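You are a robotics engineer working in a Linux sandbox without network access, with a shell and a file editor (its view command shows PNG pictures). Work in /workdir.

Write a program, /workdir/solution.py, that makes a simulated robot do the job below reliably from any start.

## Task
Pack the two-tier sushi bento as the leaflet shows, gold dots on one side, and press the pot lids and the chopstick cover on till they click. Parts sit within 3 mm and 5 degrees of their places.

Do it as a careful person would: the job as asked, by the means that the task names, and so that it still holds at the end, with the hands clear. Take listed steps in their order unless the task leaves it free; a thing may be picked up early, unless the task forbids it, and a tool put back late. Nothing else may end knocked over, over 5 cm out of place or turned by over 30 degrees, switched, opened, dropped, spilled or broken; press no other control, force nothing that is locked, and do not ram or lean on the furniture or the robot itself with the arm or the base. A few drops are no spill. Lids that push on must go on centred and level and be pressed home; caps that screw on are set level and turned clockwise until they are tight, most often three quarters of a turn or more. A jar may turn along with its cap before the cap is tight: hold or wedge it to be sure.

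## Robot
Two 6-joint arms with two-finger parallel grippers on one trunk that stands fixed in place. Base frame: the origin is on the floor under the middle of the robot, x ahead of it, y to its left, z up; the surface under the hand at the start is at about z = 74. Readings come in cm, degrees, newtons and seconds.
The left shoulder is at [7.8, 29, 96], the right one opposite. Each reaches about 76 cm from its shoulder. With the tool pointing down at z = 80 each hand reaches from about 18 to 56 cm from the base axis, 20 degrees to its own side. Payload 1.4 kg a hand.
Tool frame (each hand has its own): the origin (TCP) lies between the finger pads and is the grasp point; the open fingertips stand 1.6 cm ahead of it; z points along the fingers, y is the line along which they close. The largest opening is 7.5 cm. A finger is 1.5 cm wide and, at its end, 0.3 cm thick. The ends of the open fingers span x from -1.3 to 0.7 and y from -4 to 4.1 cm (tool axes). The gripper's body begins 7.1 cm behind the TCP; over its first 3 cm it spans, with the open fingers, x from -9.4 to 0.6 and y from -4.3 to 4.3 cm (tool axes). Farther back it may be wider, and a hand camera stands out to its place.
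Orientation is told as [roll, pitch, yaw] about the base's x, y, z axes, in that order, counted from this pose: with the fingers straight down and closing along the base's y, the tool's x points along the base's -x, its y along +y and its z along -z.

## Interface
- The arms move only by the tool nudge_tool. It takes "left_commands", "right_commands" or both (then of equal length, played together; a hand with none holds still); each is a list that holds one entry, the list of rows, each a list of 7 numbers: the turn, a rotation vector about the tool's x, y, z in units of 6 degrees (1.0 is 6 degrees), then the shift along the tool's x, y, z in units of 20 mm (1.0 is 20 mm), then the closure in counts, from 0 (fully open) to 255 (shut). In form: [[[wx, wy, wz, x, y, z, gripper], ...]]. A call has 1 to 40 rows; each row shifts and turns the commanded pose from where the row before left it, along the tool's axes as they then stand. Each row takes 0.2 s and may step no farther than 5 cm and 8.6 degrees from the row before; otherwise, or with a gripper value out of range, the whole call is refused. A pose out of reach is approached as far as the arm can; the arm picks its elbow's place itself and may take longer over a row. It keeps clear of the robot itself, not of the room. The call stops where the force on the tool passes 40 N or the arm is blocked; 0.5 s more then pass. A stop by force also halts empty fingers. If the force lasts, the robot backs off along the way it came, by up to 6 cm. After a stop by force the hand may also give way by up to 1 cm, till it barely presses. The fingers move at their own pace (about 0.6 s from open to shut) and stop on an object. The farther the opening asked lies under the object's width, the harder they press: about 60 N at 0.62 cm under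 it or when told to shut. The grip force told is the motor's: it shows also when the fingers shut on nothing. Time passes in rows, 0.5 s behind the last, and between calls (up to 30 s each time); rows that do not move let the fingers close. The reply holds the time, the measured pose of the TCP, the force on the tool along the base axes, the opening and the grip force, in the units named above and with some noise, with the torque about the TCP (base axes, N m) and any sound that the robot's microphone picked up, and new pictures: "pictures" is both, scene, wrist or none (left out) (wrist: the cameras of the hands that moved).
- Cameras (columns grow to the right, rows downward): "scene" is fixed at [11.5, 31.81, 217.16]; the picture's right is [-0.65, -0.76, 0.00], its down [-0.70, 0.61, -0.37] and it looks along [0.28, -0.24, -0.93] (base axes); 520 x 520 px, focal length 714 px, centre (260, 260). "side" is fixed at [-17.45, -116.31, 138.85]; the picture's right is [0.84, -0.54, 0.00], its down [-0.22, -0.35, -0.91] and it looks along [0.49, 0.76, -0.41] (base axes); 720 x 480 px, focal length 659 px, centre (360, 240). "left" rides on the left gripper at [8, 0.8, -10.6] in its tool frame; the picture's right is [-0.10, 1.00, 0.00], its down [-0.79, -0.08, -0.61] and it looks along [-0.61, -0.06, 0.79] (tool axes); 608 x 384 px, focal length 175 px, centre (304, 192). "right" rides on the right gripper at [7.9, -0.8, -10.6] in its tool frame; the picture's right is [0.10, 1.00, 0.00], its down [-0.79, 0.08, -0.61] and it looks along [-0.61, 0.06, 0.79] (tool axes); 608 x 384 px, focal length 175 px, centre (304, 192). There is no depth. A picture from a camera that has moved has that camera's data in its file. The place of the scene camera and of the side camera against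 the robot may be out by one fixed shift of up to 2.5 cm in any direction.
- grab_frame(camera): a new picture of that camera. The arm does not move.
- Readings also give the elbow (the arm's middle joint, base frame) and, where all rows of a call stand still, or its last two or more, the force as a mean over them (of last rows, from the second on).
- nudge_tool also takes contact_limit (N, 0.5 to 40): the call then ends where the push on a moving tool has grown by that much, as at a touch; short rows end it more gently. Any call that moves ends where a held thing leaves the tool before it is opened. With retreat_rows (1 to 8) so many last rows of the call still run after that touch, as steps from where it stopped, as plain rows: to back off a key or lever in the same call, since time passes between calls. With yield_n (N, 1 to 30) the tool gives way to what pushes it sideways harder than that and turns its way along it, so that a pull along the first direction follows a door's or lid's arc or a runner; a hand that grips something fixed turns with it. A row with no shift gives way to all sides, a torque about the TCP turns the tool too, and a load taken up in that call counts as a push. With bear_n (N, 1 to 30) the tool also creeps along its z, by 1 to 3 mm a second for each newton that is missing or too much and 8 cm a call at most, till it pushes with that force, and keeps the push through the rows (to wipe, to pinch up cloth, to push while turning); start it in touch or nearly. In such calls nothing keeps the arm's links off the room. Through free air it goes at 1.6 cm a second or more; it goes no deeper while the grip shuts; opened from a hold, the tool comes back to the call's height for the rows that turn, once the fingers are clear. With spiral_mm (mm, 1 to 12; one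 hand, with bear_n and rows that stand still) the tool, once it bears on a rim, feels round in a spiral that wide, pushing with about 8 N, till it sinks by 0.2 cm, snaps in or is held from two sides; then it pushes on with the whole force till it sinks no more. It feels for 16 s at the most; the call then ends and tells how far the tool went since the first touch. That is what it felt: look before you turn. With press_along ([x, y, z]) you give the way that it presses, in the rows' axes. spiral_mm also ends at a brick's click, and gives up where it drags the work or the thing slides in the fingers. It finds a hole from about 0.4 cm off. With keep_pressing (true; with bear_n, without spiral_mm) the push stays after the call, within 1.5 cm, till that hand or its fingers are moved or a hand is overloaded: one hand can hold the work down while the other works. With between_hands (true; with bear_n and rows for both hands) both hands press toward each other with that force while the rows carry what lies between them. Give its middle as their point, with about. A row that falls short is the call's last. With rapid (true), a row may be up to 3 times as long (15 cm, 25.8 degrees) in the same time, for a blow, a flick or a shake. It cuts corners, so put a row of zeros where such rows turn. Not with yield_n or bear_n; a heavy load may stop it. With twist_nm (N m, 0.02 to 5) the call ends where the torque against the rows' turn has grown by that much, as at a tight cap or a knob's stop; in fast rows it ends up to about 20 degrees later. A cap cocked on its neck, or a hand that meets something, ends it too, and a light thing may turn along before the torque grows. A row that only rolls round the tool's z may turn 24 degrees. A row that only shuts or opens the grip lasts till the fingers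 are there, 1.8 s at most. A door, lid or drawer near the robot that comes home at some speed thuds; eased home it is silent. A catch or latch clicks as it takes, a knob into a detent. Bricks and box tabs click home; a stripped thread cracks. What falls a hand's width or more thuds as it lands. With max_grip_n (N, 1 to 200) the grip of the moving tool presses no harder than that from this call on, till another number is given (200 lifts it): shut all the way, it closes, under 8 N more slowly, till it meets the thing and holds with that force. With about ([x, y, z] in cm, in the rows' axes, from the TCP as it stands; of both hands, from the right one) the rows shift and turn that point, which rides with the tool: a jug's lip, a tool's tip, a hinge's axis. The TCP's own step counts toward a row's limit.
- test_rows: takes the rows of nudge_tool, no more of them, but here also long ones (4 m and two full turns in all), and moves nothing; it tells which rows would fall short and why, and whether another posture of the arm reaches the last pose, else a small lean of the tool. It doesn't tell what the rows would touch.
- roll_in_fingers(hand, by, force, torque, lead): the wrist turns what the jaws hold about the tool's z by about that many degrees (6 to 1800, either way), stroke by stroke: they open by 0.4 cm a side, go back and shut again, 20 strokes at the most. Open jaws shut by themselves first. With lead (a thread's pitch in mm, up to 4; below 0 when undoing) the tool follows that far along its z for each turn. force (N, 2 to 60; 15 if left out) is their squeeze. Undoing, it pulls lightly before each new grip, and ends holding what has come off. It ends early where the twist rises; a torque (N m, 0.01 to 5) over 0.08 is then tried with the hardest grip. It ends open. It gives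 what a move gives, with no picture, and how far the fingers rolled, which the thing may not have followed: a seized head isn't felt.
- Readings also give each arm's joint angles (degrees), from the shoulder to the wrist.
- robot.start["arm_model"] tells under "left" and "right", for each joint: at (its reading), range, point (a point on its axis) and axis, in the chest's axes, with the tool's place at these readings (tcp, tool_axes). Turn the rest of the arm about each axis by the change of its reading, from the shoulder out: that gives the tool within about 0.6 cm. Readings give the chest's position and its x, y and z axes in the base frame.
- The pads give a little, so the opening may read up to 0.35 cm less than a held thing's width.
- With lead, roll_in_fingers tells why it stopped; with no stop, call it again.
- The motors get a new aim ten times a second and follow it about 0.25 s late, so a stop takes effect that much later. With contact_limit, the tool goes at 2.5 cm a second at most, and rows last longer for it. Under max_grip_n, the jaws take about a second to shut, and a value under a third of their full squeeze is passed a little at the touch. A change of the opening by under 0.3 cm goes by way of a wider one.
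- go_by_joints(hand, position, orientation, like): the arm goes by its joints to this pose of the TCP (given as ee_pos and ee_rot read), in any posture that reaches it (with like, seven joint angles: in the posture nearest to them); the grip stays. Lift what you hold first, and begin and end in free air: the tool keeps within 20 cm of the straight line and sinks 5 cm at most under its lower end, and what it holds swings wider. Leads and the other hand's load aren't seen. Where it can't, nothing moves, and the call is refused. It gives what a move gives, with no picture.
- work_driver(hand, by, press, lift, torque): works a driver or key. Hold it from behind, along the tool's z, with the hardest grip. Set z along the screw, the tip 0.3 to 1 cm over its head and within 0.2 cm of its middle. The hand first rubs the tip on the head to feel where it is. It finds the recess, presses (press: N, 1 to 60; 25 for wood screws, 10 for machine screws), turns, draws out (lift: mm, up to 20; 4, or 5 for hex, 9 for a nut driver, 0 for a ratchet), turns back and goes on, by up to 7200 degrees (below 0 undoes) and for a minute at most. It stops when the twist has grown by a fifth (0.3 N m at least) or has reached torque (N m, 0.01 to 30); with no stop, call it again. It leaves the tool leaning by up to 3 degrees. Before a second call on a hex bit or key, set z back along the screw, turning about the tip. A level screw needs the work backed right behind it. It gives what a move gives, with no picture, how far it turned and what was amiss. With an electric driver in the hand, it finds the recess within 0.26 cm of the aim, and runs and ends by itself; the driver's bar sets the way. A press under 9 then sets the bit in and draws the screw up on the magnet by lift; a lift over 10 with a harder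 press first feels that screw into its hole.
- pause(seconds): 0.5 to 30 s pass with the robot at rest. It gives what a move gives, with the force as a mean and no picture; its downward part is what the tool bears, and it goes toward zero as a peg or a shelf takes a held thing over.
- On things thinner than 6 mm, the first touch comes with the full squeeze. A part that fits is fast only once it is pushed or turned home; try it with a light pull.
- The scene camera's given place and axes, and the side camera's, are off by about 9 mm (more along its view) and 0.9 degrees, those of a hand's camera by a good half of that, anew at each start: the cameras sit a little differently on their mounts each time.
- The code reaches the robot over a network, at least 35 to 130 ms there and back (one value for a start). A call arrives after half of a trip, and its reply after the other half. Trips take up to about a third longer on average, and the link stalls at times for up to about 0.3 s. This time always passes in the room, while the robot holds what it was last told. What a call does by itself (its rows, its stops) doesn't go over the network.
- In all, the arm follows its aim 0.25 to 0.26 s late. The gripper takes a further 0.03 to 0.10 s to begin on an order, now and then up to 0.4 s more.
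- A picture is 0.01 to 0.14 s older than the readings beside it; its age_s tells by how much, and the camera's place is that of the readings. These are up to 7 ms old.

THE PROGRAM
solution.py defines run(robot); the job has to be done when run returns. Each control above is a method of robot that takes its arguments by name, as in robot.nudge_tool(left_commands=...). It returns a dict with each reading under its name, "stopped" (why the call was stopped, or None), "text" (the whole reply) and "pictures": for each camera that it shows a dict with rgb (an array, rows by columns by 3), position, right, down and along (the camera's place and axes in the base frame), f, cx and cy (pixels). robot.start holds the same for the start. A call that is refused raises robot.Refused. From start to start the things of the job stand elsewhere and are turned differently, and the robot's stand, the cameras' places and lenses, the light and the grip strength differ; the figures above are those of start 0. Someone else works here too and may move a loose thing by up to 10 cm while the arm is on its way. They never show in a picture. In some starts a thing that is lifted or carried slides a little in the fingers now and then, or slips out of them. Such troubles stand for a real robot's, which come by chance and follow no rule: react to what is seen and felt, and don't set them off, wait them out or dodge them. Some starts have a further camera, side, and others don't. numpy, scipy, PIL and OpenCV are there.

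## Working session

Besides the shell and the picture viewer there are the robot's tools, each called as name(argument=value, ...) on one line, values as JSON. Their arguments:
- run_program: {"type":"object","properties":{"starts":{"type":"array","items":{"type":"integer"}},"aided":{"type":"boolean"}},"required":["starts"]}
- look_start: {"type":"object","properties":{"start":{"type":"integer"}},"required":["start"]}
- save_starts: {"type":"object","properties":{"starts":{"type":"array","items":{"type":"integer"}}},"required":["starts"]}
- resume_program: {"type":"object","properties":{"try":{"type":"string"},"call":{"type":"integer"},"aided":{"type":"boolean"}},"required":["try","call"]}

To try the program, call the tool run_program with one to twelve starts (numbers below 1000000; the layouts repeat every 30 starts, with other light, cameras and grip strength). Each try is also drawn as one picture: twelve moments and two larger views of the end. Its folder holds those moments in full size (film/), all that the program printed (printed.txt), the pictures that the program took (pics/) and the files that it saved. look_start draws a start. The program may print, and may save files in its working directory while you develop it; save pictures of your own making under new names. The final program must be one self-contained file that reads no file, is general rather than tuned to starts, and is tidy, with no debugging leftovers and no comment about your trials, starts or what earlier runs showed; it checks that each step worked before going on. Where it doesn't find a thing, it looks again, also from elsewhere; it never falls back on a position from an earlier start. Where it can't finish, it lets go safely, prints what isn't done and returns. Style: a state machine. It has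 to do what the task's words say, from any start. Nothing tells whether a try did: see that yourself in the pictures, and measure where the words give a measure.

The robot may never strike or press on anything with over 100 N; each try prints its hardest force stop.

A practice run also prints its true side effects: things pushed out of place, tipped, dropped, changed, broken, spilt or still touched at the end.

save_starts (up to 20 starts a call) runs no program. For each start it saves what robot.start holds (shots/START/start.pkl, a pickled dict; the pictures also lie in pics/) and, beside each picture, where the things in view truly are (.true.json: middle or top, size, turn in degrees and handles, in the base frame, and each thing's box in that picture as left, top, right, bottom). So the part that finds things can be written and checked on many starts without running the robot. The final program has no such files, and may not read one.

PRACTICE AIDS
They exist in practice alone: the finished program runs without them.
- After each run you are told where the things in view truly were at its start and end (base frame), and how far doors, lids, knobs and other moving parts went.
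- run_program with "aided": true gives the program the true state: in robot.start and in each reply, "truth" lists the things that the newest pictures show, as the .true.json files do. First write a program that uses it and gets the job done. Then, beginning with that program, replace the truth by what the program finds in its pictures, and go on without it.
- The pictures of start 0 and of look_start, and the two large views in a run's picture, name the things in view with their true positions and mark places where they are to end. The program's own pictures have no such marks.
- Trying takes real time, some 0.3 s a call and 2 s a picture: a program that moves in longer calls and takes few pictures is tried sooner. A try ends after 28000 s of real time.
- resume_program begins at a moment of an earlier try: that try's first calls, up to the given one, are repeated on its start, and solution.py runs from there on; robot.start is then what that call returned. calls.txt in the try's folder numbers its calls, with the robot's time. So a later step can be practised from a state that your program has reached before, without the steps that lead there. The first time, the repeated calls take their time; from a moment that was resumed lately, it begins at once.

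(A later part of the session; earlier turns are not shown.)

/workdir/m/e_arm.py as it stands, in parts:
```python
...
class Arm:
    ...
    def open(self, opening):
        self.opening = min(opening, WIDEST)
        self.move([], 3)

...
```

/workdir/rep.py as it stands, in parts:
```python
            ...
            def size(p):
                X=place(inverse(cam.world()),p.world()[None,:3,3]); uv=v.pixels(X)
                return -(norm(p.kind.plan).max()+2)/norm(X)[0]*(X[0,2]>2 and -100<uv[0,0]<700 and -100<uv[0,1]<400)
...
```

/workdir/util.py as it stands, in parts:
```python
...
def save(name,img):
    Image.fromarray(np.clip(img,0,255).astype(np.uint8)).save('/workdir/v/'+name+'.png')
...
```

run_program(starts=[137,138,139,140,141,142,143,144,145,146])

```text
start 137: the program ran to its end; ended at 2680 s after 1691 calls; force stops 0; side effects: none; picture: runs/040_start137/film.png
truly, at the start (base frame, cm): black bento tier middle [47.3, -31.7, 76.1], turned -94.0 degrees; red bento tier middle [65.7, -62.1, 76.4], turned 95.0 degrees; bento divider middle [31.4, 3.2, 75.9], turned -63.0 degrees; bento divider middle [34.2, 4.7, 75.9], turned -63.0 degrees; bento divider middle [37.1, 6.1, 75.9], turned -63.0 degrees; carrot maki middle [72.3, 3.4, 75.3], turned -16.0 degrees; carrot maki middle [41.5, -5.8, 75.6], turned -80.0 degrees; avocado maki middle [60.7, 2.5, 75.9], turned 104.0 degrees; avocado maki middle [68.9, 13.3, 75.3], turned -148.0 degrees; cabbage maki middle [54.8, 3.7, 75.9], turned 175.0 degrees; cabbage maki middle [44.9, 11.4, 75.6], turned -144.0 degrees; rice paper roll middle [63.0, -9.2, 75.9], turned -39.0 degrees; rice ball middle [40.1, -14.3, 75.8], turned 116.0 degrees; peanut sauce pot middle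 [32.4, -69.6, 75.1], turned 15.0 degrees; chilli sauce pot middle [32.7, -77.2, 75.1], turned -156.0 degrees; bento lid middle [39.5, -54.0, 75.2], turned -90.0 degrees
truly, at the end (base frame, cm): black bento tier middle [47.4, -31.6, 76.1], turned -95.0 degrees; red bento tier middle [47.5, -31.6, 80.0], turned -95.0 degrees; bento divider middle [47.2, -34.9, 75.9], turned 175.0 degrees; bento divider middle [47.7, -28.5, 75.9], turned 175.0 degrees; bento divider middle [47.3, -34.8, 80.1], turned 175.0 degrees; carrot maki middle [45.2, -24.9, 75.7], turned -29.0 degrees; carrot maki middle [50.6, -25.3, 75.7], turned 180.0 degrees; avocado maki middle [50.3, -31.8, 75.7], turned -19.0 degrees; avocado maki middle [44.7, -31.3, 75.7], turned 26.0 degrees; cabbage maki middle [44.2, -38.0, 75.7], turned -128.0 degrees; rice paper roll middle [47.9, -25.3, 80.1], turned -94.0 degrees; rice ball middle [47.6, -31.1, 79.9], turned -93.0 degrees; peanut sauce pot middle [44.2, -37.7, 79.7], turned -33.0 degrees; chilli sauce pot middle [49.8, -38.2, 79.7], turned -177.0 degrees; bento lid middle [47.6, -31.6, 83.0], turned 86.0 degrees; short chopstick middle [46.4, -31.6, 83.7], turned -94.0 degrees

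start 138: the program ran to its end; ended at 3966 s after 2353 calls; force stops 0; side effects: none; picture: runs/040_start138/film.png
truly, at the start (base frame, cm): black bento tier middle [54.5, -13.9, 76.1], turned -91.0 degrees; red bento tier middle [58.3, -42.8, 76.4], turned -94.0 degrees; bento divider middle [39.0, 20.2, 75.9], turned -88.0 degrees; bento divider middle [42.2, 20.3, 75.9], turned -88.0 degrees; bento divider middle [45.4, 20.4, 75.9], turned -88.0 degrees; carrot maki middle [61.8, 0.5, 75.9], turned -43.0 degrees; carrot maki middle [52.9, 13.3, 75.9], turned -66.0 degrees; avocado maki middle [53.5, 4.6, 75.9], turned -180.0 degrees; avocado maki middle [74.6, 22.1, 75.3], turned 50.0 degrees; cabbage maki middle [56.2, 35.0, 75.3], turned -126.0 degrees; cabbage maki middle [57.2, 21.3, 75.9], turned 148.0 degrees; rice paper roll middle [77.1, 13.1, 75.5], turned -173.0 degrees; rice ball middle [41.4, 8.2, 75.8], turned 50.0 degrees; peanut sauce pot middle [42.2, -64.7, 75.1], turned -41.0 degrees; chilli sauce pot middle [40.8, -57.7, 75.1], turned 96.0 degrees; bento lid middle [40.1, -38.3, 75.2], turned -97.0 degrees
truly, at the end (base frame, cm): black bento tier middle [54.5, -13.7, 76.1], turned -91.0 degrees; red bento tier middle [54.6, -13.7, 80.0], turned -91.0 degrees; bento divider middle [54.6, -16.9, 80.1], turned 179.0 degrees; bento divider middle [54.6, -10.5, 75.9], turned 179.0 degrees; bento divider middle [54.5, -17.0, 75.9], turned 179.0 degrees; carrot maki middle [57.4, -7.4, 75.7], turned -39.0 degrees; carrot maki middle [51.8, -7.1, 75.7], turned -39.0 degrees; avocado maki middle [57.3, -13.6, 75.7], turned -151.0 degrees; avocado maki middle [51.7, -13.8, 75.7], turned 74.0 degrees; cabbage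 maki middle [51.6, -20.3, 75.7], turned -115.0 degrees; cabbage maki middle [57.2, -20.2, 75.7], turned 142.0 degrees; rice paper roll middle [54.6, -7.3, 80.1], turned 88.0 degrees; rice ball middle [54.6, -13.0, 79.9], turned -91.0 degrees; peanut sauce pot middle [51.7, -20.1, 79.7], turned 93.0 degrees; chilli sauce pot middle [57.2, -20.3, 79.7], turned -146.0 degrees; bento lid middle [54.6, -13.7, 83.0], turned -91.0 degrees
Trouble at step 15: the fingers missed the rice paper roll

start 139: the program ran to its end; ended at 2498 s after 1491 calls; force stops 0; side effects: none; picture: runs/040_start139/film.png
truly, at the start (base frame, cm): black bento tier middle [37.2, -24.0, 76.1], turned -90.0 degrees; red bento tier middle [48.6, -50.8, 76.4], turned -107.0 degrees; bento divider middle [21.9, 13.9, 75.9], turned -74.0 degrees; bento divider middle [25.0, 14.7, 75.9], turned -74.0 degrees; bento divider middle [28.1, 15.6, 75.9], turned -74.0 degrees; carrot maki middle [61.7, 10.6, 75.3], turned -128.0 degrees; carrot maki middle [44.0, 11.8, 75.9], turned -100.0 degrees; avocado maki middle [26.5, -4.6, 75.8], turned -96.0 degrees; avocado maki middle [36.5, 21.9, 75.3], turned -66.0 degrees; cabbage maki middle [44.4, 21.7, 75.3], turned 149.0 degrees; cabbage maki middle [60.8, 0.2, 75.3], turned 147.0 degrees; rice paper roll middle [38.0, -8.7, 76.1], turned -71.0 degrees; rice ball middle [35.1, 6.2, 75.7], turned 109.0 degrees; peanut sauce pot middle [22.5, -72.4, 75.1], turned -172.0 degrees; chilli sauce pot middle [46.4, -69.2, 75.1], turned 29.0 degrees; bento lid middle [29.5, -49.0, 75.2], turned -90.0 degrees
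truly, at the end (base frame, cm): black bento tier middle [37.7, -23.9, 76.1], turned -89.0 degrees; red bento tier middle [37.8, -23.9, 80.0], turned -89.0 degrees; bento divider middle [37.9, -27.4, 80.1], turned 177.0 degrees; bento divider middle [37.8, -27.2, 75.9], turned -179.0 degrees; bento divider middle [37.6, -20.7, 75.9], turned -180.0 degrees; carrot maki middle [34.9, -17.4, 75.7], turned -117.0 degrees; carrot maki middle [40.4, -17.6, 75.7], turned -84.0 degrees; avocado maki middle [40.4, -24.0, 75.7], turned -65.0 degrees; avocado maki middle [34.9, -23.9, 75.7], turned -65.0 degrees; cabbage maki middle [35.0, -30.5, 75.7], turned 149.0 degrees; cabbage maki middle [40.5, -30.4, 75.7], turned 175.0 degrees; rice paper roll middle [37.6, -17.5, 80.1], turned -89.0 degrees; rice ball middle [37.6, -23.1, 79.9], turned -90.0 degrees; peanut sauce pot middle [35.0, -30.5, 79.7], turned -23.0 degrees; chilli sauce pot middle [40.6, -30.4, 79.7], turned 148.0 degrees; bento lid middle [37.8, -24.0, 83.0], turned 91.0 degrees
Trouble at step 10: the right arm stopped: right hand out of reach, approached as far as the arm can
Trouble at step 19: the right arm stopped: right hand out of reach, approached as far as the arm can

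start 140: the program ran to its end; ended at 2610 s after 1616 calls; force stops 0; side effects: none; picture: runs/040_start140/film.png
truly, at the start (base frame, cm): black bento tier middle [40.8, -25.0, 76.1], turned -88.0 degrees; red bento tier middle [52.2, -53.2, 76.4], turned 80.0 degrees; bento divider middle [26.5, 10.3, 75.9], turned -98.0 degrees; bento divider middle [29.7, 9.8, 75.9], turned -98.0 degrees; bento divider middle [32.9, 9.3, 75.9], turned -98.0 degrees; carrot maki middle [55.4, 7.3, 75.9], turned -129.0 degrees; carrot maki middle [32.8, 25.4, 75.3], turned 45.0 degrees; avocado maki middle [39.6, 9.3, 75.6], turned 121.0 degrees; avocado maki middle [50.9, 17.9, 75.6], turned 61.0 degrees; cabbage maki middle [66.0, 7.6, 75.3], turned -67.0 degrees; cabbage maki middle [66.8, 14.3, 75.3], turned -157.0 degrees; rice paper roll middle [41.2, 19.3, 75.5], turned -37.0 degrees; rice ball middle [28.2, -8.5, 75.7], turned -67.0 degrees; peanut sauce pot middle [25.9, -63.0, 75.1], turned -178.0 degrees; chilli sauce pot middle [23.0, -43.4, 75.1], turned 120.0 degrees; bento lid middle [35.1, -49.4, 75.2], turned -92.0 degrees
truly, at the end (base frame, cm): black bento tier middle [40.9, -25.0, 76.1], turned -88.0 degrees; red bento tier middle [41.0, -24.9, 80.0], turned -88.0 degrees; bento divider middle [41.2, -28.1, 80.1], turned -178.0 degrees; bento divider middle [40.8, -21.8, 75.9], turned -178.0 degrees; bento divider middle [41.1, -28.2, 75.9], turned -178.0 degrees; carrot maki middle [43.4, -18.3, 75.7], turned 65.0 degrees; carrot maki middle [37.8, -18.8, 75.7], turned 43.0 degrees; avocado maki middle [43.7, -25.0, 75.7], turned 151.0 degrees; avocado maki middle [38.0, -25.1, 75.7], turned 90.0 degrees; cabbage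 maki middle [43.9, -31.4, 75.7], turned -21.0 degrees; cabbage maki middle [38.4, -31.6, 75.7], turned -140.0 degrees; rice paper roll middle [40.8, -18.6, 80.1], turned -87.0 degrees; rice ball middle [40.9, -24.4, 79.9], turned -88.0 degrees; peanut sauce pot middle [38.5, -31.5, 79.7], turned -25.0 degrees; chilli sauce pot middle [44.1, -31.2, 79.7], turned 108.0 degrees; bento lid middle [41.0, -25.0, 83.0], turned 92.0 degrees

start 141: the program ran to its end; ended at 3391 s after 1974 calls; force stops 0; side effects: none; picture: runs/040_start141/film.png
truly, at the start (base frame, cm): black bento tier middle [46.9, -23.3, 76.1], turned -95.0 degrees; red bento tier middle [56.2, -46.9, 76.4], turned -89.0 degrees; bento divider middle [32.1, 12.5, 75.9], turned -94.0 degrees; bento divider middle [35.3, 12.3, 75.9], turned -94.0 degrees; bento divider middle [38.4, 12.1, 75.9], turned -94.0 degrees; carrot maki middle [71.4, 6.9, 75.3], turned -83.0 degrees; carrot maki middle [39.5, -6.0, 75.8], turned 122.0 degrees; avocado maki middle [61.3, -9.6, 75.6], turned 28.0 degrees; avocado maki middle [51.2, 24.4, 75.3], turned -102.0 degrees; cabbage maki middle [59.0, 0.1, 75.9], turned 129.0 degrees; cabbage maki middle [60.6, 23.5, 75.3], turned -150.0 degrees; rice paper roll middle [48.1, 12.3, 76.1], turned 137.0 degrees; rice ball middle [32.5, -2.5, 75.5], turned 55.0 degrees; peanut sauce pot middle [28.6, -56.5, 75.1], turned 63.0 degrees; chilli sauce pot middle [66.3, -70.1, 75.1], turned -157.0 degrees; bento lid middle [39.9, -49.1, 75.2], turned -88.0 degrees
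truly, at the end (base frame, cm): black bento tier middle [47.0, -23.3, 76.1], turned -95.0 degrees; red bento tier middle [47.0, -23.2, 80.0], turned -96.0 degrees; bento divider middle [46.7, -26.5, 80.1], turned 174.0 degrees; bento divider middle [47.2, -20.1, 75.9], turned 174.0 degrees; bento divider middle [46.6, -26.5, 75.9], turned 174.0 degrees; carrot maki middle [44.8, -16.5, 75.7], turned -54.0 degrees; carrot maki middle [50.3, -17.2, 75.7], turned 174.0 degrees; avocado maki middle [49.8, -23.5, 75.7], turned 91.0 degrees; avocado maki middle [44.3, -23.0, 75.7], turned -98.0 degrees; cabbage maki middle [49.2, -30.1, 75.7], turned 161.0 degrees; cabbage maki middle [43.5, -29.5, 75.7], turned -142.0 degrees; rice paper roll middle [47.6, -17.0, 80.1], turned 84.0 degrees; rice ball middle [46.9, -22.6, 79.9], turned -95.0 degrees; peanut sauce pot middle [43.6, -29.5, 79.7], turned -168.0 degrees; chilli sauce pot middle [49.2, -30.1, 79.7], turned -24.0 degrees; bento lid middle [47.1, -23.3, 83.0], turned 84.0 degrees
Trouble at step 4: the right arm stopped: stopped in row 7 (right hand): the held thing left the tool; the commanded pose is now the measured one

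start 142: the program ran to its end; ended at 2433 s after 1511 calls; force stops 0; side effects: none; picture: runs/040_start142/film.png
truly, at the start (base frame, cm): black bento tier middle [41.0, -10.5, 76.1], turned -93.0 degrees; red bento tier middle [51.9, -33.8, 76.4], turned -98.0 degrees; bento divider middle [25.6, 25.3, 75.9], turned -101.0 degrees; bento divider middle [28.7, 24.7, 75.9], turned -101.0 degrees; bento divider middle [31.9, 24.1, 75.9], turned -101.0 degrees; carrot maki middle [59.8, 8.1, 75.3], turned -122.0 degrees; carrot maki middle [64.4, 32.8, 75.3], turned -94.0 degrees; avocado maki middle [41.6, 38.4, 75.3], turned -164.0 degrees; avocado maki middle [38.6, 18.8, 75.3], turned 111.0 degrees; cabbage maki middle [40.7, 4.6, 75.7], turned 13.0 degrees; cabbage maki middle [55.7, 17.7, 75.9], turned -146.0 degrees; rice paper roll middle [49.0, 7.5, 76.1], turned -90.0 degrees; rice ball middle [28.0, 10.3, 75.6], turned 50.0 degrees; peanut sauce pot middle [28.1, -61.7, 75.1], turned 180.0 degrees; chilli sauce pot middle [37.7, -59.5, 75.1], turned 135.0 degrees; bento lid middle [35.1, -38.3, 75.2], turned -93.0 degrees
truly, at the end (base frame, cm): black bento tier middle [41.1, -10.6, 76.1], turned -93.0 degrees; red bento tier middle [41.1, -10.6, 80.0], turned -93.0 degrees; bento divider middle [41.0, -13.8, 80.1], turned 177.0 degrees; bento divider middle [41.3, -7.4, 75.9], turned 176.0 degrees; bento divider middle [40.8, -13.8, 75.9], turned 177.0 degrees; carrot maki middle [44.2, -4.3, 75.7], turned -133.0 degrees; carrot maki middle [38.8, -4.0, 75.7], turned -136.0 degrees; avocado maki middle [38.4, -10.3, 75.7], turned 88.0 degrees; avocado maki middle [43.9, -10.6, 75.7], turned 54.0 degrees; cabbage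 maki middle [43.5, -17.3, 75.7], turned 23.0 degrees; cabbage maki middle [37.8, -16.9, 75.7], turned 159.0 degrees; rice paper roll middle [41.4, -4.4, 80.1], turned -93.0 degrees; rice ball middle [41.2, -10.1, 79.9], turned -93.0 degrees; peanut sauce pot middle [38.0, -17.1, 79.7], turned -48.0 degrees; chilli sauce pot middle [43.7, -17.2, 79.7], turned -93.0 degrees; bento lid middle [41.0, -10.7, 83.0], turned 87.0 degrees
Trouble at step 8: the left arm stopped: stopped in row 5 (left hand): the held thing left the tool; the commanded pose is now the measured one
Trouble at step 8: the left arm stopped: stopped in row 8 (left hand): the held thing left the tool; the commanded pose is now the measured one

start 143: the program ran to its end; ended at 2843 s after 1670 calls; force stops 0; side effects: none; picture: runs/040_start143/film.png
truly, at the start (base frame, cm): black bento tier middle [42.8, -11.0, 76.1], turned -80.0 degrees; red bento tier middle [52.0, -34.0, 76.4], turned -90.0 degrees; bento divider middle [27.6, 29.5, 75.9], turned -89.0 degrees; bento divider middle [30.8, 29.6, 75.9], turned -89.0 degrees; bento divider middle [34.0, 29.6, 75.9], turned -89.0 degrees; carrot maki middle [23.7, 13.8, 75.3], turned 117.0 degrees; carrot maki middle [65.2, 35.2, 75.3], turned 10.0 degrees; avocado maki middle [48.9, 21.7, 75.9], turned 94.0 degrees; avocado maki middle [63.3, 15.3, 75.3], turned 149.0 degrees; cabbage maki middle [59.3, 27.4, 75.7], turned -103.0 degrees; cabbage maki middle [45.3, 37.9, 75.3], turned -98.0 degrees; rice paper roll middle [46.6, 13.9, 76.1], turned -92.0 degrees; rice ball middle [37.0, 12.0, 75.6], turned -170.0 degrees; peanut sauce pot middle [30.0, -59.1, 75.1], turned -19.0 degrees; chilli sauce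 pot middle [40.1, -43.7, 75.1], turned 70.0 degrees; bento lid middle [32.1, -31.8, 75.2], turned -4.0 degrees
truly, at the end (base frame, cm): black bento tier middle [43.3, -10.8, 76.1], turned -81.0 degrees; red bento tier middle [43.4, -10.8, 80.0], turned -81.0 degrees; bento divider middle [43.9, -13.9, 80.1], turned -171.0 degrees; bento divider middle [42.9, -7.6, 75.9], turned -170.0 degrees; bento divider middle [43.9, -14.0, 75.9], turned -171.0 degrees; carrot maki middle [45.1, -4.0, 75.7], turned 110.0 degrees; carrot maki middle [39.6, -4.8, 75.7], turned -73.0 degrees; avocado maki middle [40.6, -11.2, 75.7], turned 17.0 degrees; avocado maki middle [46.1, -10.3, 75.7], turned 100.0 degrees; cabbage maki middle [47.2, -16.8, 75.7], turned -110.0 degrees; cabbage maki middle [41.6, -17.7, 75.7], turned -118.0 degrees; rice paper roll middle [42.3, -4.5, 80.1], turned -81.0 degrees; rice ball middle [43.2, -10.2, 79.9], turned -81.0 degrees; peanut sauce pot middle [41.6, -17.5, 79.7], turned 125.0 degrees; chilli sauce pot middle [47.1, -16.8, 79.7], turned -175.0 degrees; bento lid middle [43.4, -10.8, 83.0], turned 99.0 degrees

start 144: the program ran to its end; ended at 3013 s after 1915 calls; force stops 0; side effects: none; picture: runs/040_start144/film.png
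truly, at the start (base frame, cm): black bento tier middle [46.6, -32.4, 76.1], turned -90.0 degrees; red bento tier middle [63.6, -62.3, 76.4], turned -11.0 degrees; bento divider middle [38.7, 2.3, 75.9], turned -84.0 degrees; bento divider middle [41.9, 2.6, 75.9], turned -84.0 degrees; bento divider middle [45.0, 2.9, 75.9], turned -84.0 degrees; carrot maki middle [66.2, -3.1, 75.7], turned 154.0 degrees; carrot maki middle [31.9, -2.5, 75.3], turned 36.0 degrees; avocado maki middle [38.8, 18.2, 75.3], turned -5.0 degrees; avocado maki middle [41.6, -12.7, 75.6], turned 81.0 degrees; cabbage maki middle [58.3, 9.0, 75.9], turned -92.0 degrees; cabbage maki middle [30.4, 7.7, 75.3], turned -96.0 degrees; rice paper roll middle [67.0, 7.3, 75.9], turned -42.0 degrees; rice ball middle [54.9, -0.4, 75.9], turned 155.0 degrees; peanut sauce pot middle [29.2, -43.5, 75.1], turned 138.0 degrees; chilli sauce pot middle [48.2, -72.1, 75.1], turned -108.0 degrees; bento lid middle [41.4, -56.4, 75.2], turned -82.0 degrees
truly, at the end (base frame, cm): black bento tier middle [46.7, -32.5, 76.1], turned -90.0 degrees; red bento tier middle [46.7, -32.4, 80.0], turned -90.0 degrees; bento divider middle [46.8, -35.7, 75.9], turned 180.0 degrees; bento divider middle [46.8, -35.6, 80.1], turned 180.0 degrees; bento divider middle [46.8, -29.3, 75.9], turned 180.0 degrees; carrot maki middle [49.6, -26.1, 75.7], turned -167.0 degrees; carrot maki middle [44.0, -26.1, 75.7], turned 94.0 degrees; avocado maki middle [43.9, -32.5, 75.7], turned 26.0 degrees; avocado maki middle [49.5, -32.4, 75.7], turned -11.0 degrees; cabbage maki middle [49.6, -38.8, 75.7], turned 131.0 degrees; cabbage maki middle [44.0, -38.8, 75.7], turned 125.0 degrees; rice paper roll middle [46.8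, -26.2, 80.1], turned -89.0 degrees; rice ball middle [46.7, -31.8, 79.9], turned -91.0 degrees; peanut sauce pot middle [43.9, -39.0, 79.7], turned 90.0 degrees; chilli sauce pot middle [49.5, -39.0, 79.7], turned -150.0 degrees; bento lid middle [46.6, -32.3, 83.0], turned -90.0 degrees

start 145: the program ran to its end; ended at 2812 s after 1781 calls; force stops 0; side effects: none; picture: runs/040_start145/film.png
truly, at the start (base frame, cm): black bento tier middle [48.3, -10.8, 76.1], turned -102.0 degrees; red bento tier middle [55.1, -37.6, 76.4], turned -93.0 degrees; bento divider middle [30.4, 25.0, 75.9], turned -90.0 degrees; bento divider middle [33.6, 25.0, 75.9], turned -90.0 degrees; bento divider middle [36.8, 25.0, 75.9], turned -90.0 degrees; carrot maki middle [29.5, 13.3, 75.3], turned 70.0 degrees; carrot maki middle [40.9, 14.9, 75.8], turned 72.0 degrees; avocado maki middle [58.0, 40.3, 75.3], turned -56.0 degrees; avocado maki middle [64.5, 12.5, 75.3], turned -31.0 degrees; cabbage maki middle [51.5, 42.0, 75.3], turned -104.0 degrees; cabbage maki middle [44.8, 21.3, 75.8], turned -75.0 degrees; rice paper roll middle [48.6, 7.0, 76.1], turned 157.0 degrees; rice ball middle [30.8, 3.3, 75.3], turned -112.0 degrees; peanut sauce pot middle [38.2, -50.0, 75.1], turned -113.0 degrees; chilli sauce pot middle [56.6, -56.4, 75.1], turned 120.0 degrees; bento lid middle [39.5, -34.0, 75.2], turned -90.0 degrees
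truly, at the end (base frame, cm): black bento tier middle [47.6, -10.9, 76.1], turned -102.0 degrees; red bento tier middle [47.7, -10.9, 80.0], turned -102.0 degrees; bento divider middle [47.0, -14.0, 80.1], turned 168.0 degrees; bento divider middle [48.3, -7.7, 75.9], turned -12.0 degrees; bento divider middle [47.0, -14.0, 75.9], turned -11.0 degrees; carrot maki middle [46.3, -4.0, 75.7], turned 93.0 degrees; carrot maki middle [51.6, -5.3, 75.7], turned 73.0 degrees; avocado maki middle [44.9, -10.5, 75.7], turned 179.0 degrees; avocado maki middle [50.2, -11.6, 75.7], turned -25.0 degrees; cabbage maki middle [43.5, -16.7, 75.7], turned -131.0 degrees; cabbage maki middle [49.0, -17.8, 75.7], turned -39.0 degrees; rice paper roll middle [48.9, -4.8, 80.1], turned -101.0 degrees; rice ball middle [47.8, -10.4, 79.9], turned -101.0 degrees; peanut sauce pot middle [43.7, -16.8, 79.7], turned -4.0 degrees; chilli sauce pot middle [49.2, -17.9, 79.7], turned -148.0 degrees; bento lid middle [47.8, -11.0, 83.0], turned 78.0 degrees
Trouble at step 1: the divider does not go in

start 146: the program ran to its end; ended at 2398 s after 1232 calls; force stops 0; side effects: none; picture: runs/040_start146/film.png
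truly, at the start (base frame, cm): black bento tier middle [48.0, -30.1, 76.1], turned -87.0 degrees; red bento tier middle [62.6, -64.6, 76.4], turned 180.0 degrees; bento divider middle [33.9, 4.2, 75.9], turned -58.0 degrees; bento divider middle [36.6, 6.0, 75.9], turned -58.0 degrees; bento divider middle [39.3, 7.7, 75.9], turned -58.0 degrees; carrot maki middle [38.5, -9.1, 75.8], turned -178.0 degrees; carrot maki middle [69.3, -3.6, 75.3], turned -167.0 degrees; avocado maki middle [44.6, -7.7, 75.6], turned 94.0 degrees; avocado maki middle [44.6, -15.5, 75.7], turned -82.0 degrees; cabbage maki middle [52.6, 15.3, 75.3], turned 95.0 degrees; cabbage maki middle [32.7, -6.3, 75.6], turned -35.0 degrees; rice paper roll middle [59.3, -13.0, 76.1], turned 112.0 degrees; rice ball middle [48.3, 5.6, 75.9], turned -147.0 degrees; peanut sauce pot middle [33.1, -74.8, 75.1], turned 173.0 degrees; chilli sauce pot middle [50.4, -51.4, 75.1], turned -74.0 degrees; bento lid middle [38.2, -58.3, 75.2], turned -86.0 degrees
truly, at the end (base frame, cm): black bento tier middle [48.0, -30.1, 76.1], turned -87.0 degrees; red bento tier middle [48.1, -30.0, 80.0], turned -87.0 degrees; bento divider middle [48.3, -33.3, 75.9], turned -177.0 degrees; bento divider middle [47.9, -26.9, 75.9], turned -177.0 degrees; bento divider middle [48.2, -33.2, 80.1], turned -177.0 degrees; carrot maki middle [50.4, -23.5, 75.7], turned -129.0 degrees; carrot maki middle [44.9, -23.9, 75.7], turned -76.0 degrees; avocado maki middle [45.4, -30.2, 75.7], turned -47.0 degrees; avocado maki middle [50.8, -29.8, 75.7], turned 146.0 degrees; cabbage maki middle [45.4, -36.6, 75.7], turned -81.0 degrees; cabbage maki middle [51.2, -36.4, 75.7], turned 174.0 degrees; rice paper roll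 middle [47.6, -23.7, 80.1], turned 92.0 degrees; rice ball middle [48.0, -29.5, 79.9], turned -88.0 degrees; peanut sauce pot middle [45.6, -36.7, 79.7], turned 145.0 degrees; chilli sauce pot middle [51.2, -36.3, 79.7], turned -143.0 degrees; bento lid middle [48.1, -30.1, 83.0], turned -87.0 degrees
Trouble at step 18: the chopstick is out of reach
Trouble at step 18: the chopstick is out of reach
Trouble at step 18: the chopstick is out of reach
Trouble at step 18: the chopstick is out of reach
Trouble at step 18: the chopstick is out of reach
Trouble at step 18: the chopstick is out of reach
Trouble at step 18: the chopstick is out of reach
Trouble at step 18: the chopstick is out of reach
Trouble at step 18: the chopstick is out of reach
Not done: chopstick, chopstick, chopstick cover
```

```bash
cd /workdir; cmp solution.py bak/final_1627.py && echo same_as_final; ls -d */ | head -30; ls -d */040* 2>/dev/null | head -20; echo ---; cat /tmp/chk.py | head -70
```

```text
same_as_final
bak/
m/
pics/
runs/
shots/
src/
start0/
v/
runs/040_start137
runs/040_start138
runs/040_start139
runs/040_start140
runs/040_start141
runs/040_start142
runs/040_start143
runs/040_start144
runs/040_start145
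runs/040_start146
---
import numpy as np
# black x y yaw | red x y yaw | lid x y yaw | dividers (x y z yaw) | makis carrot, avocado, cabbage (x y) | roll x y yaw | ball x y yaw | peanut | chilli
D={
125:"42.9 -25.1 -91|43.0 -25.2 -91|43.0 -25.1 -91|43.0 -28.4 80.1 179 42.9 -21.9 75.9 179 42.8 -28.4 75.9 179|45.7 -18.7 40.1 -18.6|45.5 -25.2 40.1 -25.0|45.5 -31.5 40.0 -31.4|43.0 -18.8 -91|42.9 -24.6 -91|40.0 -31.7|45.8 -31.6",
126:"42.6 -15.1 -85|42.6 -15.0 -85|42.6 -15.0 95|42.9 -18.2 80.1 -175 42.4 -11.9 75.9 -175 43.0 -18.3 75.9 -175|39.4 -8.8 44.8 -8.3|40.0 -15.3|40.5 -21.8 46.0 -21.2|41.9 -8.7 -83|42.6 -14.5 -85|40.5 -21.7|46.1 -21.2",
127:"50.3 -10.8 -92|50.3 -10.7 -92|50.3 -10.6 88|50.3 -13.9 80.1 178 50.3 -7.6 75.9 179 50.3 -13.9 75.9 179|53.3 -4.6 47.6 -4.4|47.5 -10.7 53.2 -11.0|52.8 -17.3 47.3 -17.2|50.3 -4.5 88|50.3 -10.3 -91|47.4 -17.1|53.0 -17.3",
128:"42.3 -10.8 -88|42.3 -10.9 -88|42.3 -10.9 92|42.5 -14.1 80.1 -178 42.1 -7.6 75.9 -178 42.4 -14.1 75.9 -178|39.3 -4.3 44.9 -4.1|39.6 -10.9|39.9 -17.4 45.4 -17.3|42.0 -4.6 92|42.3 -10.3 -89|39.9 -17.5|45.3 -17.4",
129:"46.8 -28.2 -93|46.9 -28.1 -93|46.9 -28.1 87|46.8 -31.2 80.1 177 46.9 -25.0 75.9 177 46.6 -31.3 75.9 177|49.8 -21.9 44.3 -21.7|49.6 -28.3 44.1 -28.1|43.7 -34.4 49.2 -34.9|47.2 -21.9 -93|47.0 -27.5 -92|43.8 -34.4|49.4 -34.7",
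130:"42.6 -25.0 -90|42.6 -24.9 -90|42.7 -25.0 90|42.7 -28.2 80.1 -180 42.5 -21.8 75.9 180 42.6 -28.3 75.9 -180|39.7 -18.6 45.3 -18.7|45.3 -25.1 39.9 -25.1|45.3 -31.3 39.8 -31.5|42.6 -18.5 90|42.6 -24.4 -91|39.9 -31.4|45.6 -31.4",
132:"39.3 -16.5 -90|39.4 -16.4 -90|39.5 -16.5 90|39.5 -19.7 80.1 180 39.3 -13.3 75.9 180 39.4 -19.7 75.9 180|42.2 -10.0 36.6 -10.0|42.1 -16.6 36.6 -16.5|42.1 -23.0 36.5 -23.0|39.3 -10.2 -90|39.4 -15.8 -90|36.7 -22.9|42.2 -23.1",
133:"47.4 -27.1 -94|47.4 -27.2 -94|47.4 -27.2 86|47.2 -30.4 80.1 176 47.6 -23.9 75.9 176 47.3 -30.3 75.9 177|45.0 -20.3 50.6 -20.8|44.6 -26.9 50.1 -27.2|44.3 -33.3 49.8 -33.7|47.8 -21.0 86|47.6 -26.6 -94|44.1 -33.5|49.9 -33.9",
134:"44.1 -25.4 -86|44.2 -25.3 -86|44.3 -25.4 94|44.5 -28.5 80.1 -176 43.8 -22.2 75.9 -176 44.3 -28.6 75.9 -176|40.8 -19.2 46.5 -18.8|46.9 -25.1 41.3 -25.6|47.5 -31.6 41.8 -31.9|43.7 -19.1 -87|44.1 -24.7 -86|41.8 -32.0|47.4 -31.5",
135:"46.2 -21.1 -86|46.1 -21.2 -86|46.2 -21.3 94|46.4 -24.4 80.1 -176 45.9 -17.9 75.9 -176 46.5 -24.3 75.9 -176|48.4 -14.6 42.9 -14.9|48.9 -20.9 43.3 -21.3|43.9 -27.8 49.6 -27.3|45.8 -14.9 -86|46.0 -20.6 -86|43.8 -27.9|49.4 -27.6",
136:"50.9 -19.4 -88|50.9 -19.3 -88|50.9 -19.4 -88|51.1 -22.5 80.1 -178 50.8 -16.2 75.9 -178 51.0 -22.6 75.9 -177|53.3 -12.8 47.8 -13.1|53.8 -19.4 48.2 -19.6|53.9 -25.9 48.2 -26.1|50.4 -13.2 -88|50.9 -18.6 -89|48.5 -25.9|54.0 -25.8"}
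def rel(h,p):
    a=np.radians(h[2]); v=np.array(p[:2])-h[:2]; return np.array([np.cos(a)*v[0]+np.sin(a)*v[1],-np.sin(a)*v[0]+np.cos(a)*v[1]])
w=lambda a,p:abs((a+p/2)%p-p/2)
def check(D):
  for k,s in D.items():
    B,R,L,V,c,a,b,ro,ba,pe,ch=[np.array(x.split(),float) for x in s.split('|')]
    E={'red':np.hypot(*rel(B,R)),'lid':np.hypot(*rel(R,L)),'roll':np.hypot(*rel(R,ro)-(-6.3,0)),'ball':np.hypot(*rel(R,ba)-(-.6,0)),'pea':np.hypot(*rel(R,pe)-(6.5,-2.8)),'chi':np.hypot(*rel(R,ch)-(6.5,2.8))}
    A=[w(R[2]-B[2],360),w(L[2]-R[2],180),w(ro[2]-R[2],180),w(ba[2]-R[2],360)]
    for i,v in enumerate(V.reshape(-1,4)): h=R if v[2]>78 else B; E['div%d'%i]=np.hypot(*abs(rel(h,v))-(3.25,0)); A.append(w(v[3]-h[2]-90,180))
    for n,m,x in(('car',c,-6.5),('avo',a,0),('cab',b,6.5)):
        for i,p in enumerate(m.reshape(-1,2)): r=rel(B,p); E[n+str(i)]=np.hypot(r[0]-x,abs(r[1])-2.8)
    print(k,[(n,round(e*10,1)) for n,e in sorted(((n,float(e)) for n,e in E.items()),key=lambda t:-t[1])[:2]],'max angle',max(A))
if __name__=='__main__': check(D)
```

```bash
cd /workdir; ls runs/040_start146 runs/040_start146/film | head -40; echo; tail -15 runs/040_start146/printed.txt; for s in 137 138 139 140 141 142 143 144 145; do echo "== $s"; tail -4 runs/040_start$s/printed.txt; done
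```

```text
runs/040_start146:
calls.txt
film
film.png
pics
printed.txt
solution.py

runs/040_start146/film:
00_0s.png
01_86s.png
02_229s.png
03_451s.png
04_734s.png
05_1084s.png
06_1639s.png
07_1943s.png
08_2063s.png
09_2153s.png
10_2273s.png
11_2398s.png

Trouble at step 18: the chopstick is out of reach
Trouble at step 18: the chopstick is out of reach
Trouble at step 18: the chopstick is out of reach
Trouble at step 18: the chopstick is out of reach
Trouble at step 18: the chopstick is out of reach
Trouble at step 18: the chopstick is out of reach
Trouble at step 18: the chopstick is out of reach
Trouble at step 18: the chopstick is out of reach
Trouble at step 18: the chopstick is out of reach
Not done: chopstick, chopstick, chopstick cover
== 137
== 138
Trouble at step 15: the fingers missed the rice paper roll
== 139
Trouble at step 10: the right arm stopped: right hand out of reach, approached as far as the arm can
Trouble at step 19: the right arm stopped: right hand out of reach, approached as far as the arm can
== 140
== 141
Trouble at step 4: the right arm stopped: stopped in row 7 (right hand): the held thing left the tool; the commanded pose is now the measured one
== 142
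Trouble at step 8: the left arm stopped: stopped in row 5 (left hand): the held thing left the tool; the commanded pose is now the measured one
Trouble at step 8: the left arm stopped: stopped in row 8 (left hand): the held thing left the tool; the commanded pose is now the measured one
== 143
== 144
== 145
Trouble at step 1: the divider does not go in
```

View /workdir/runs/040_start146/film.png

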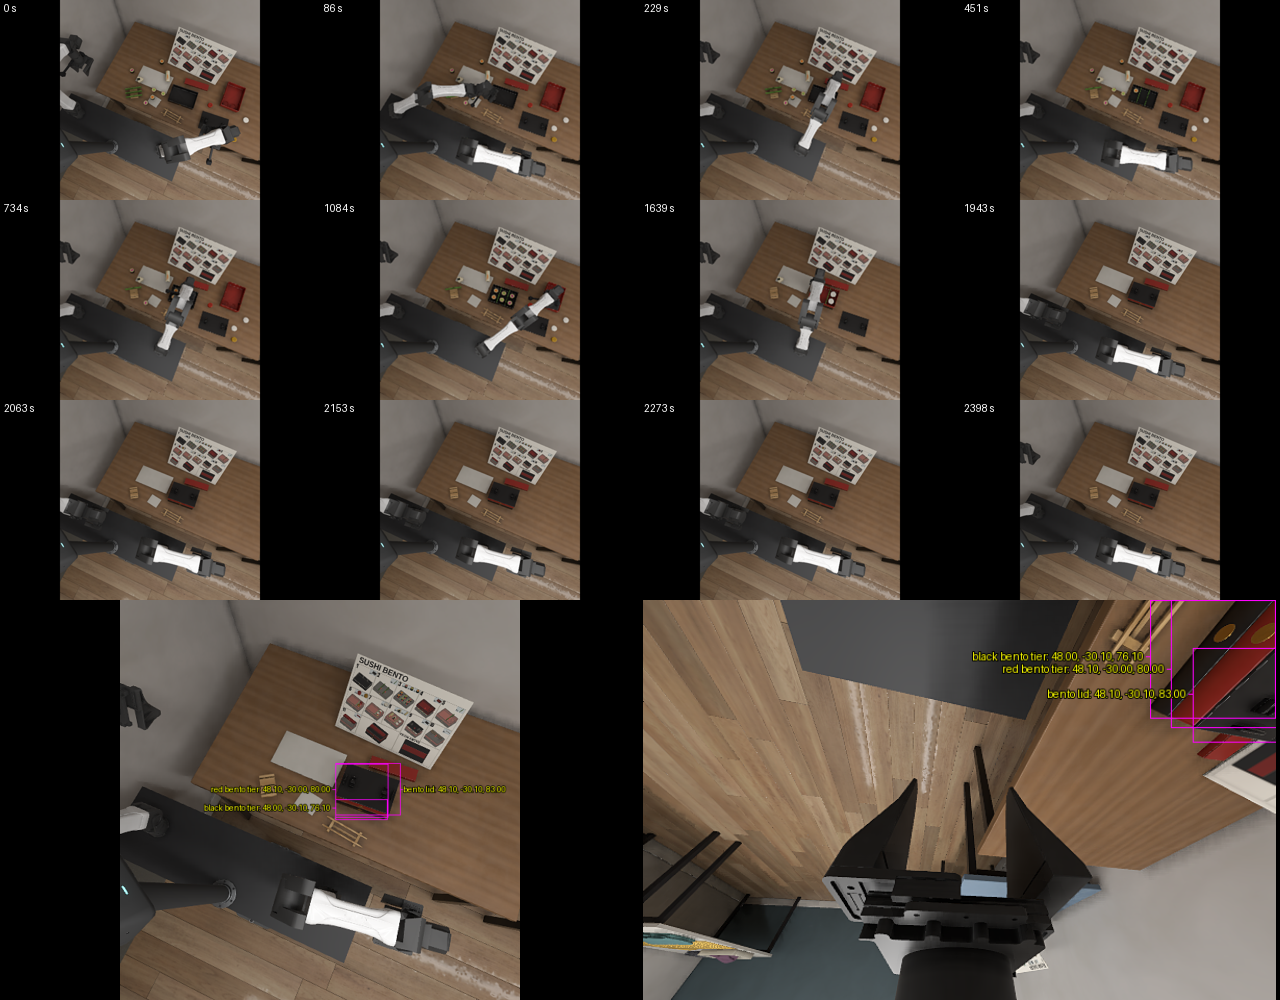

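View /workdir/runs/040_start139/film.png

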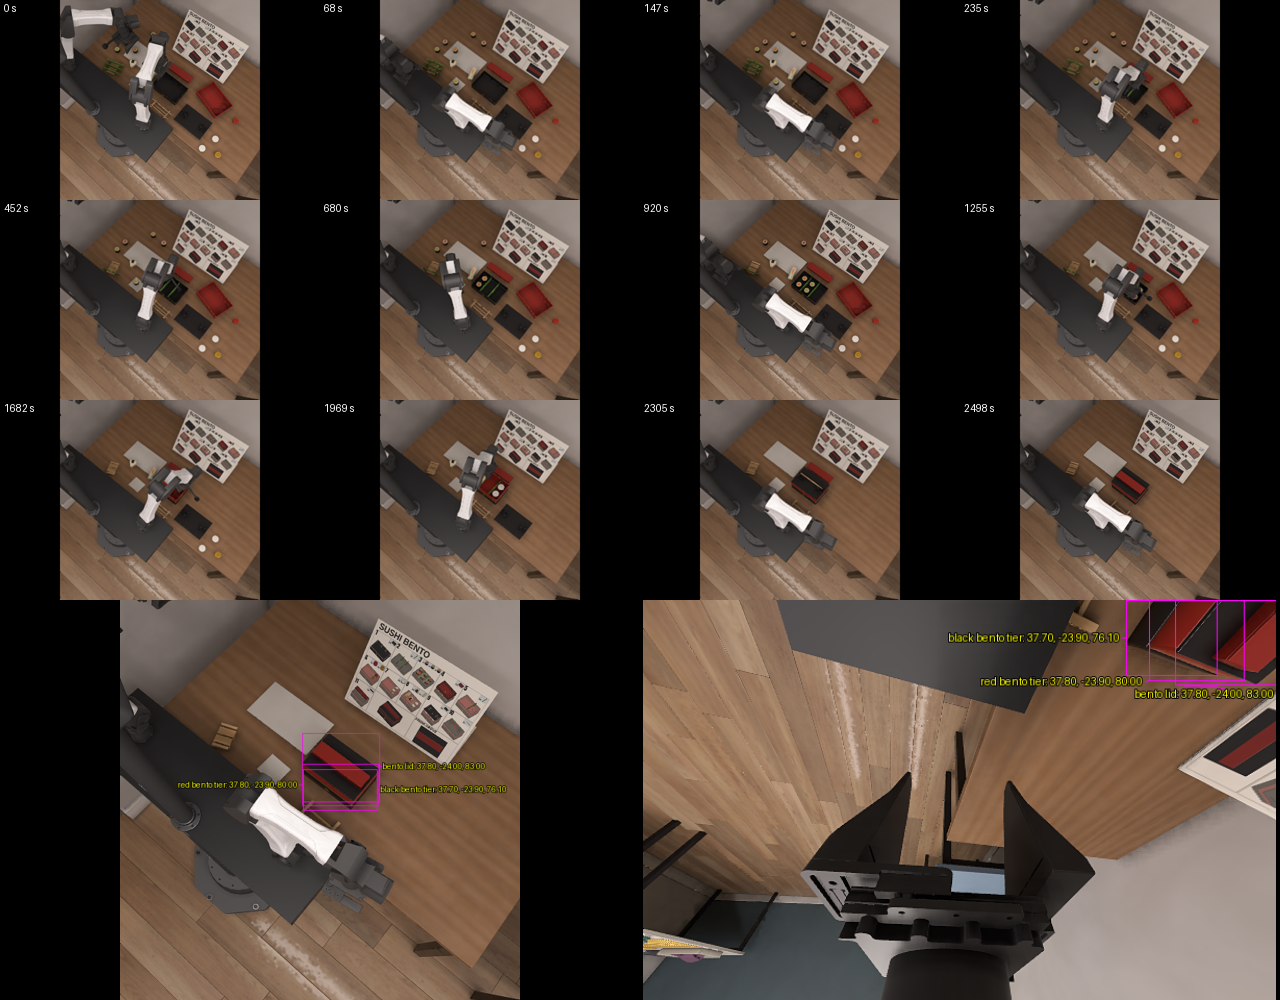

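```bash
cd /workdir; python3 -c "
from PIL import Image, ImageDraw
import glob
ims=[]
for s in range(137,147):
    f=sorted(glob.glob(f'runs/040_start{s}/film/*.png'))[-1]
    im=Image.open(f).convert('RGB'); print(s,f,im.size)
    im.thumbnail((480,480)); ImageDraw.Draw(im).text((5,5),str(s),fill=(255,0,0)); ims.append(im)
w,h=max(i.size[0] for i in ims),max(i.size[1] for i in ims)
o=Image.new('RGB',(w*4,h*3))
for k,i in enumerate(ims): o.paste(i,((k%4)*w,(k//4)*h))
o.save('/tmp/ends040.png')
"
```

```text
137 runs/040_start137/film/11_2680s.png (640, 400)
138 runs/040_start138/film/11_3966s.png (640, 400)
139 runs/040_start139/film/11_2498s.png (640, 400)
140 runs/040_start140/film/11_2610s.png (640, 400)
141 runs/040_start141/film/11_3391s.png (640, 400)
142 runs/040_start142/film/11_2433s.png (640, 400)
143 runs/040_start143/film/11_2843s.png (640, 400)
144 runs/040_start144/film/11_3013s.png (640, 400)
145 runs/040_start145/film/11_2812s.png (640, 400)
146 runs/040_start146/film/11_2398s.png (640, 400)
```

View /tmp/ends040.png

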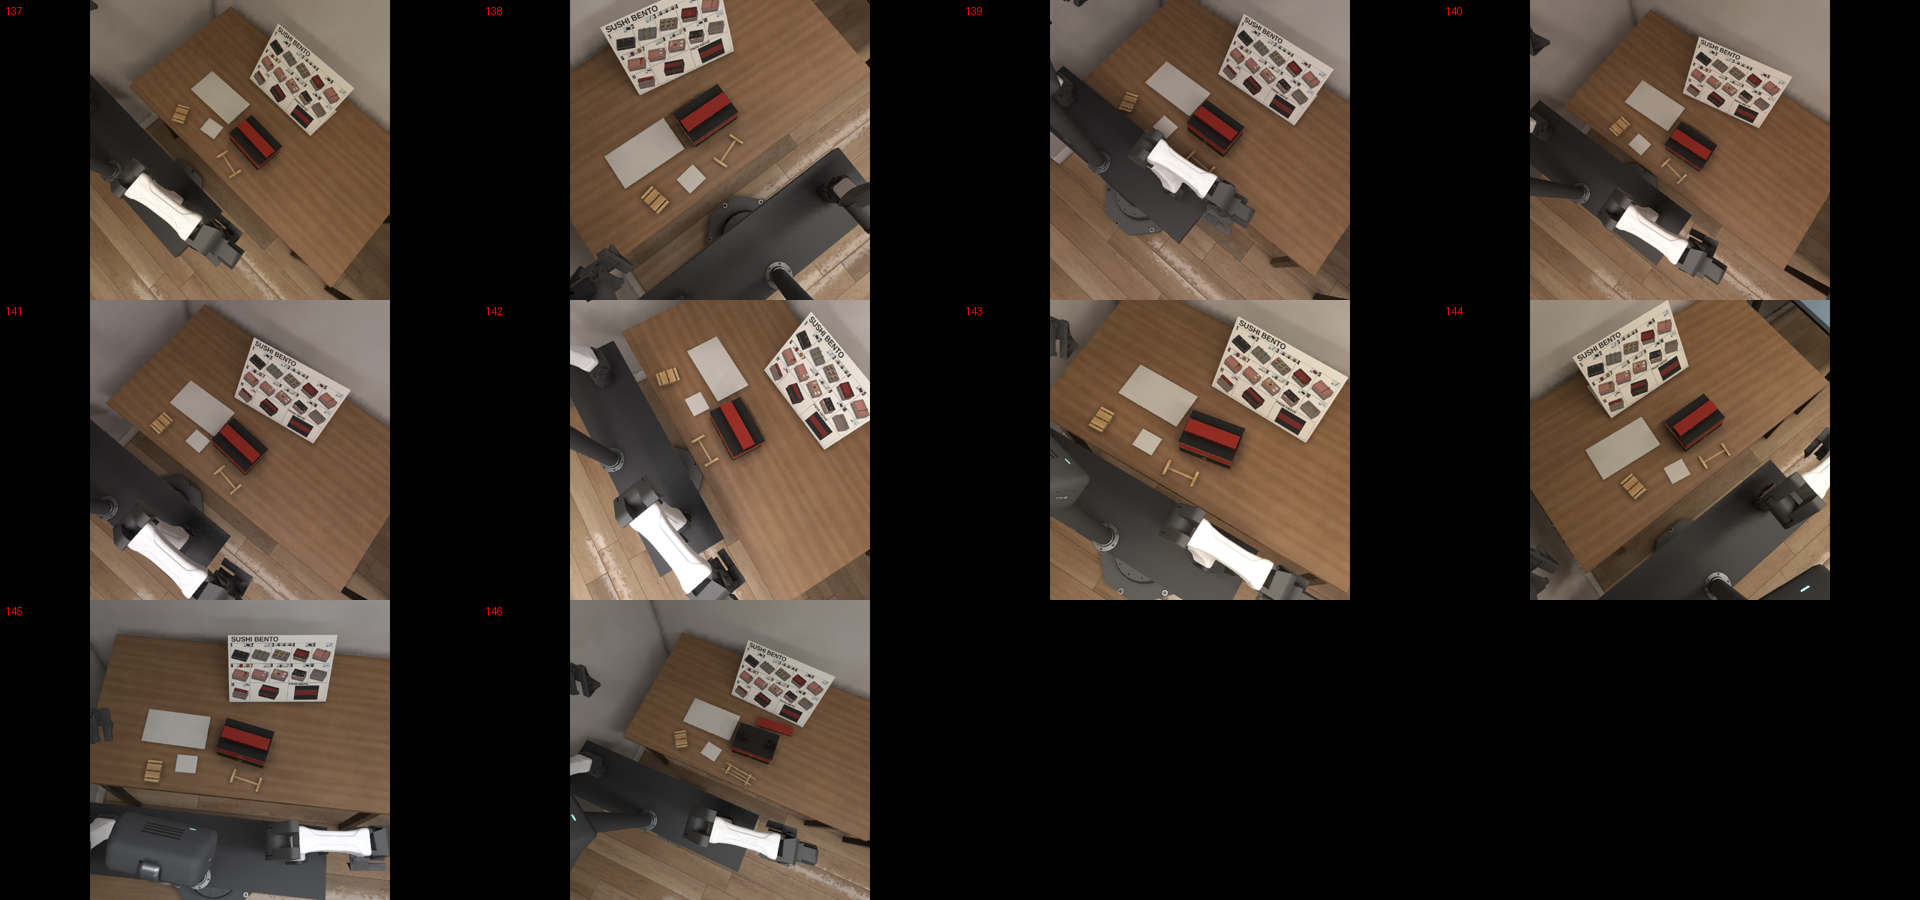

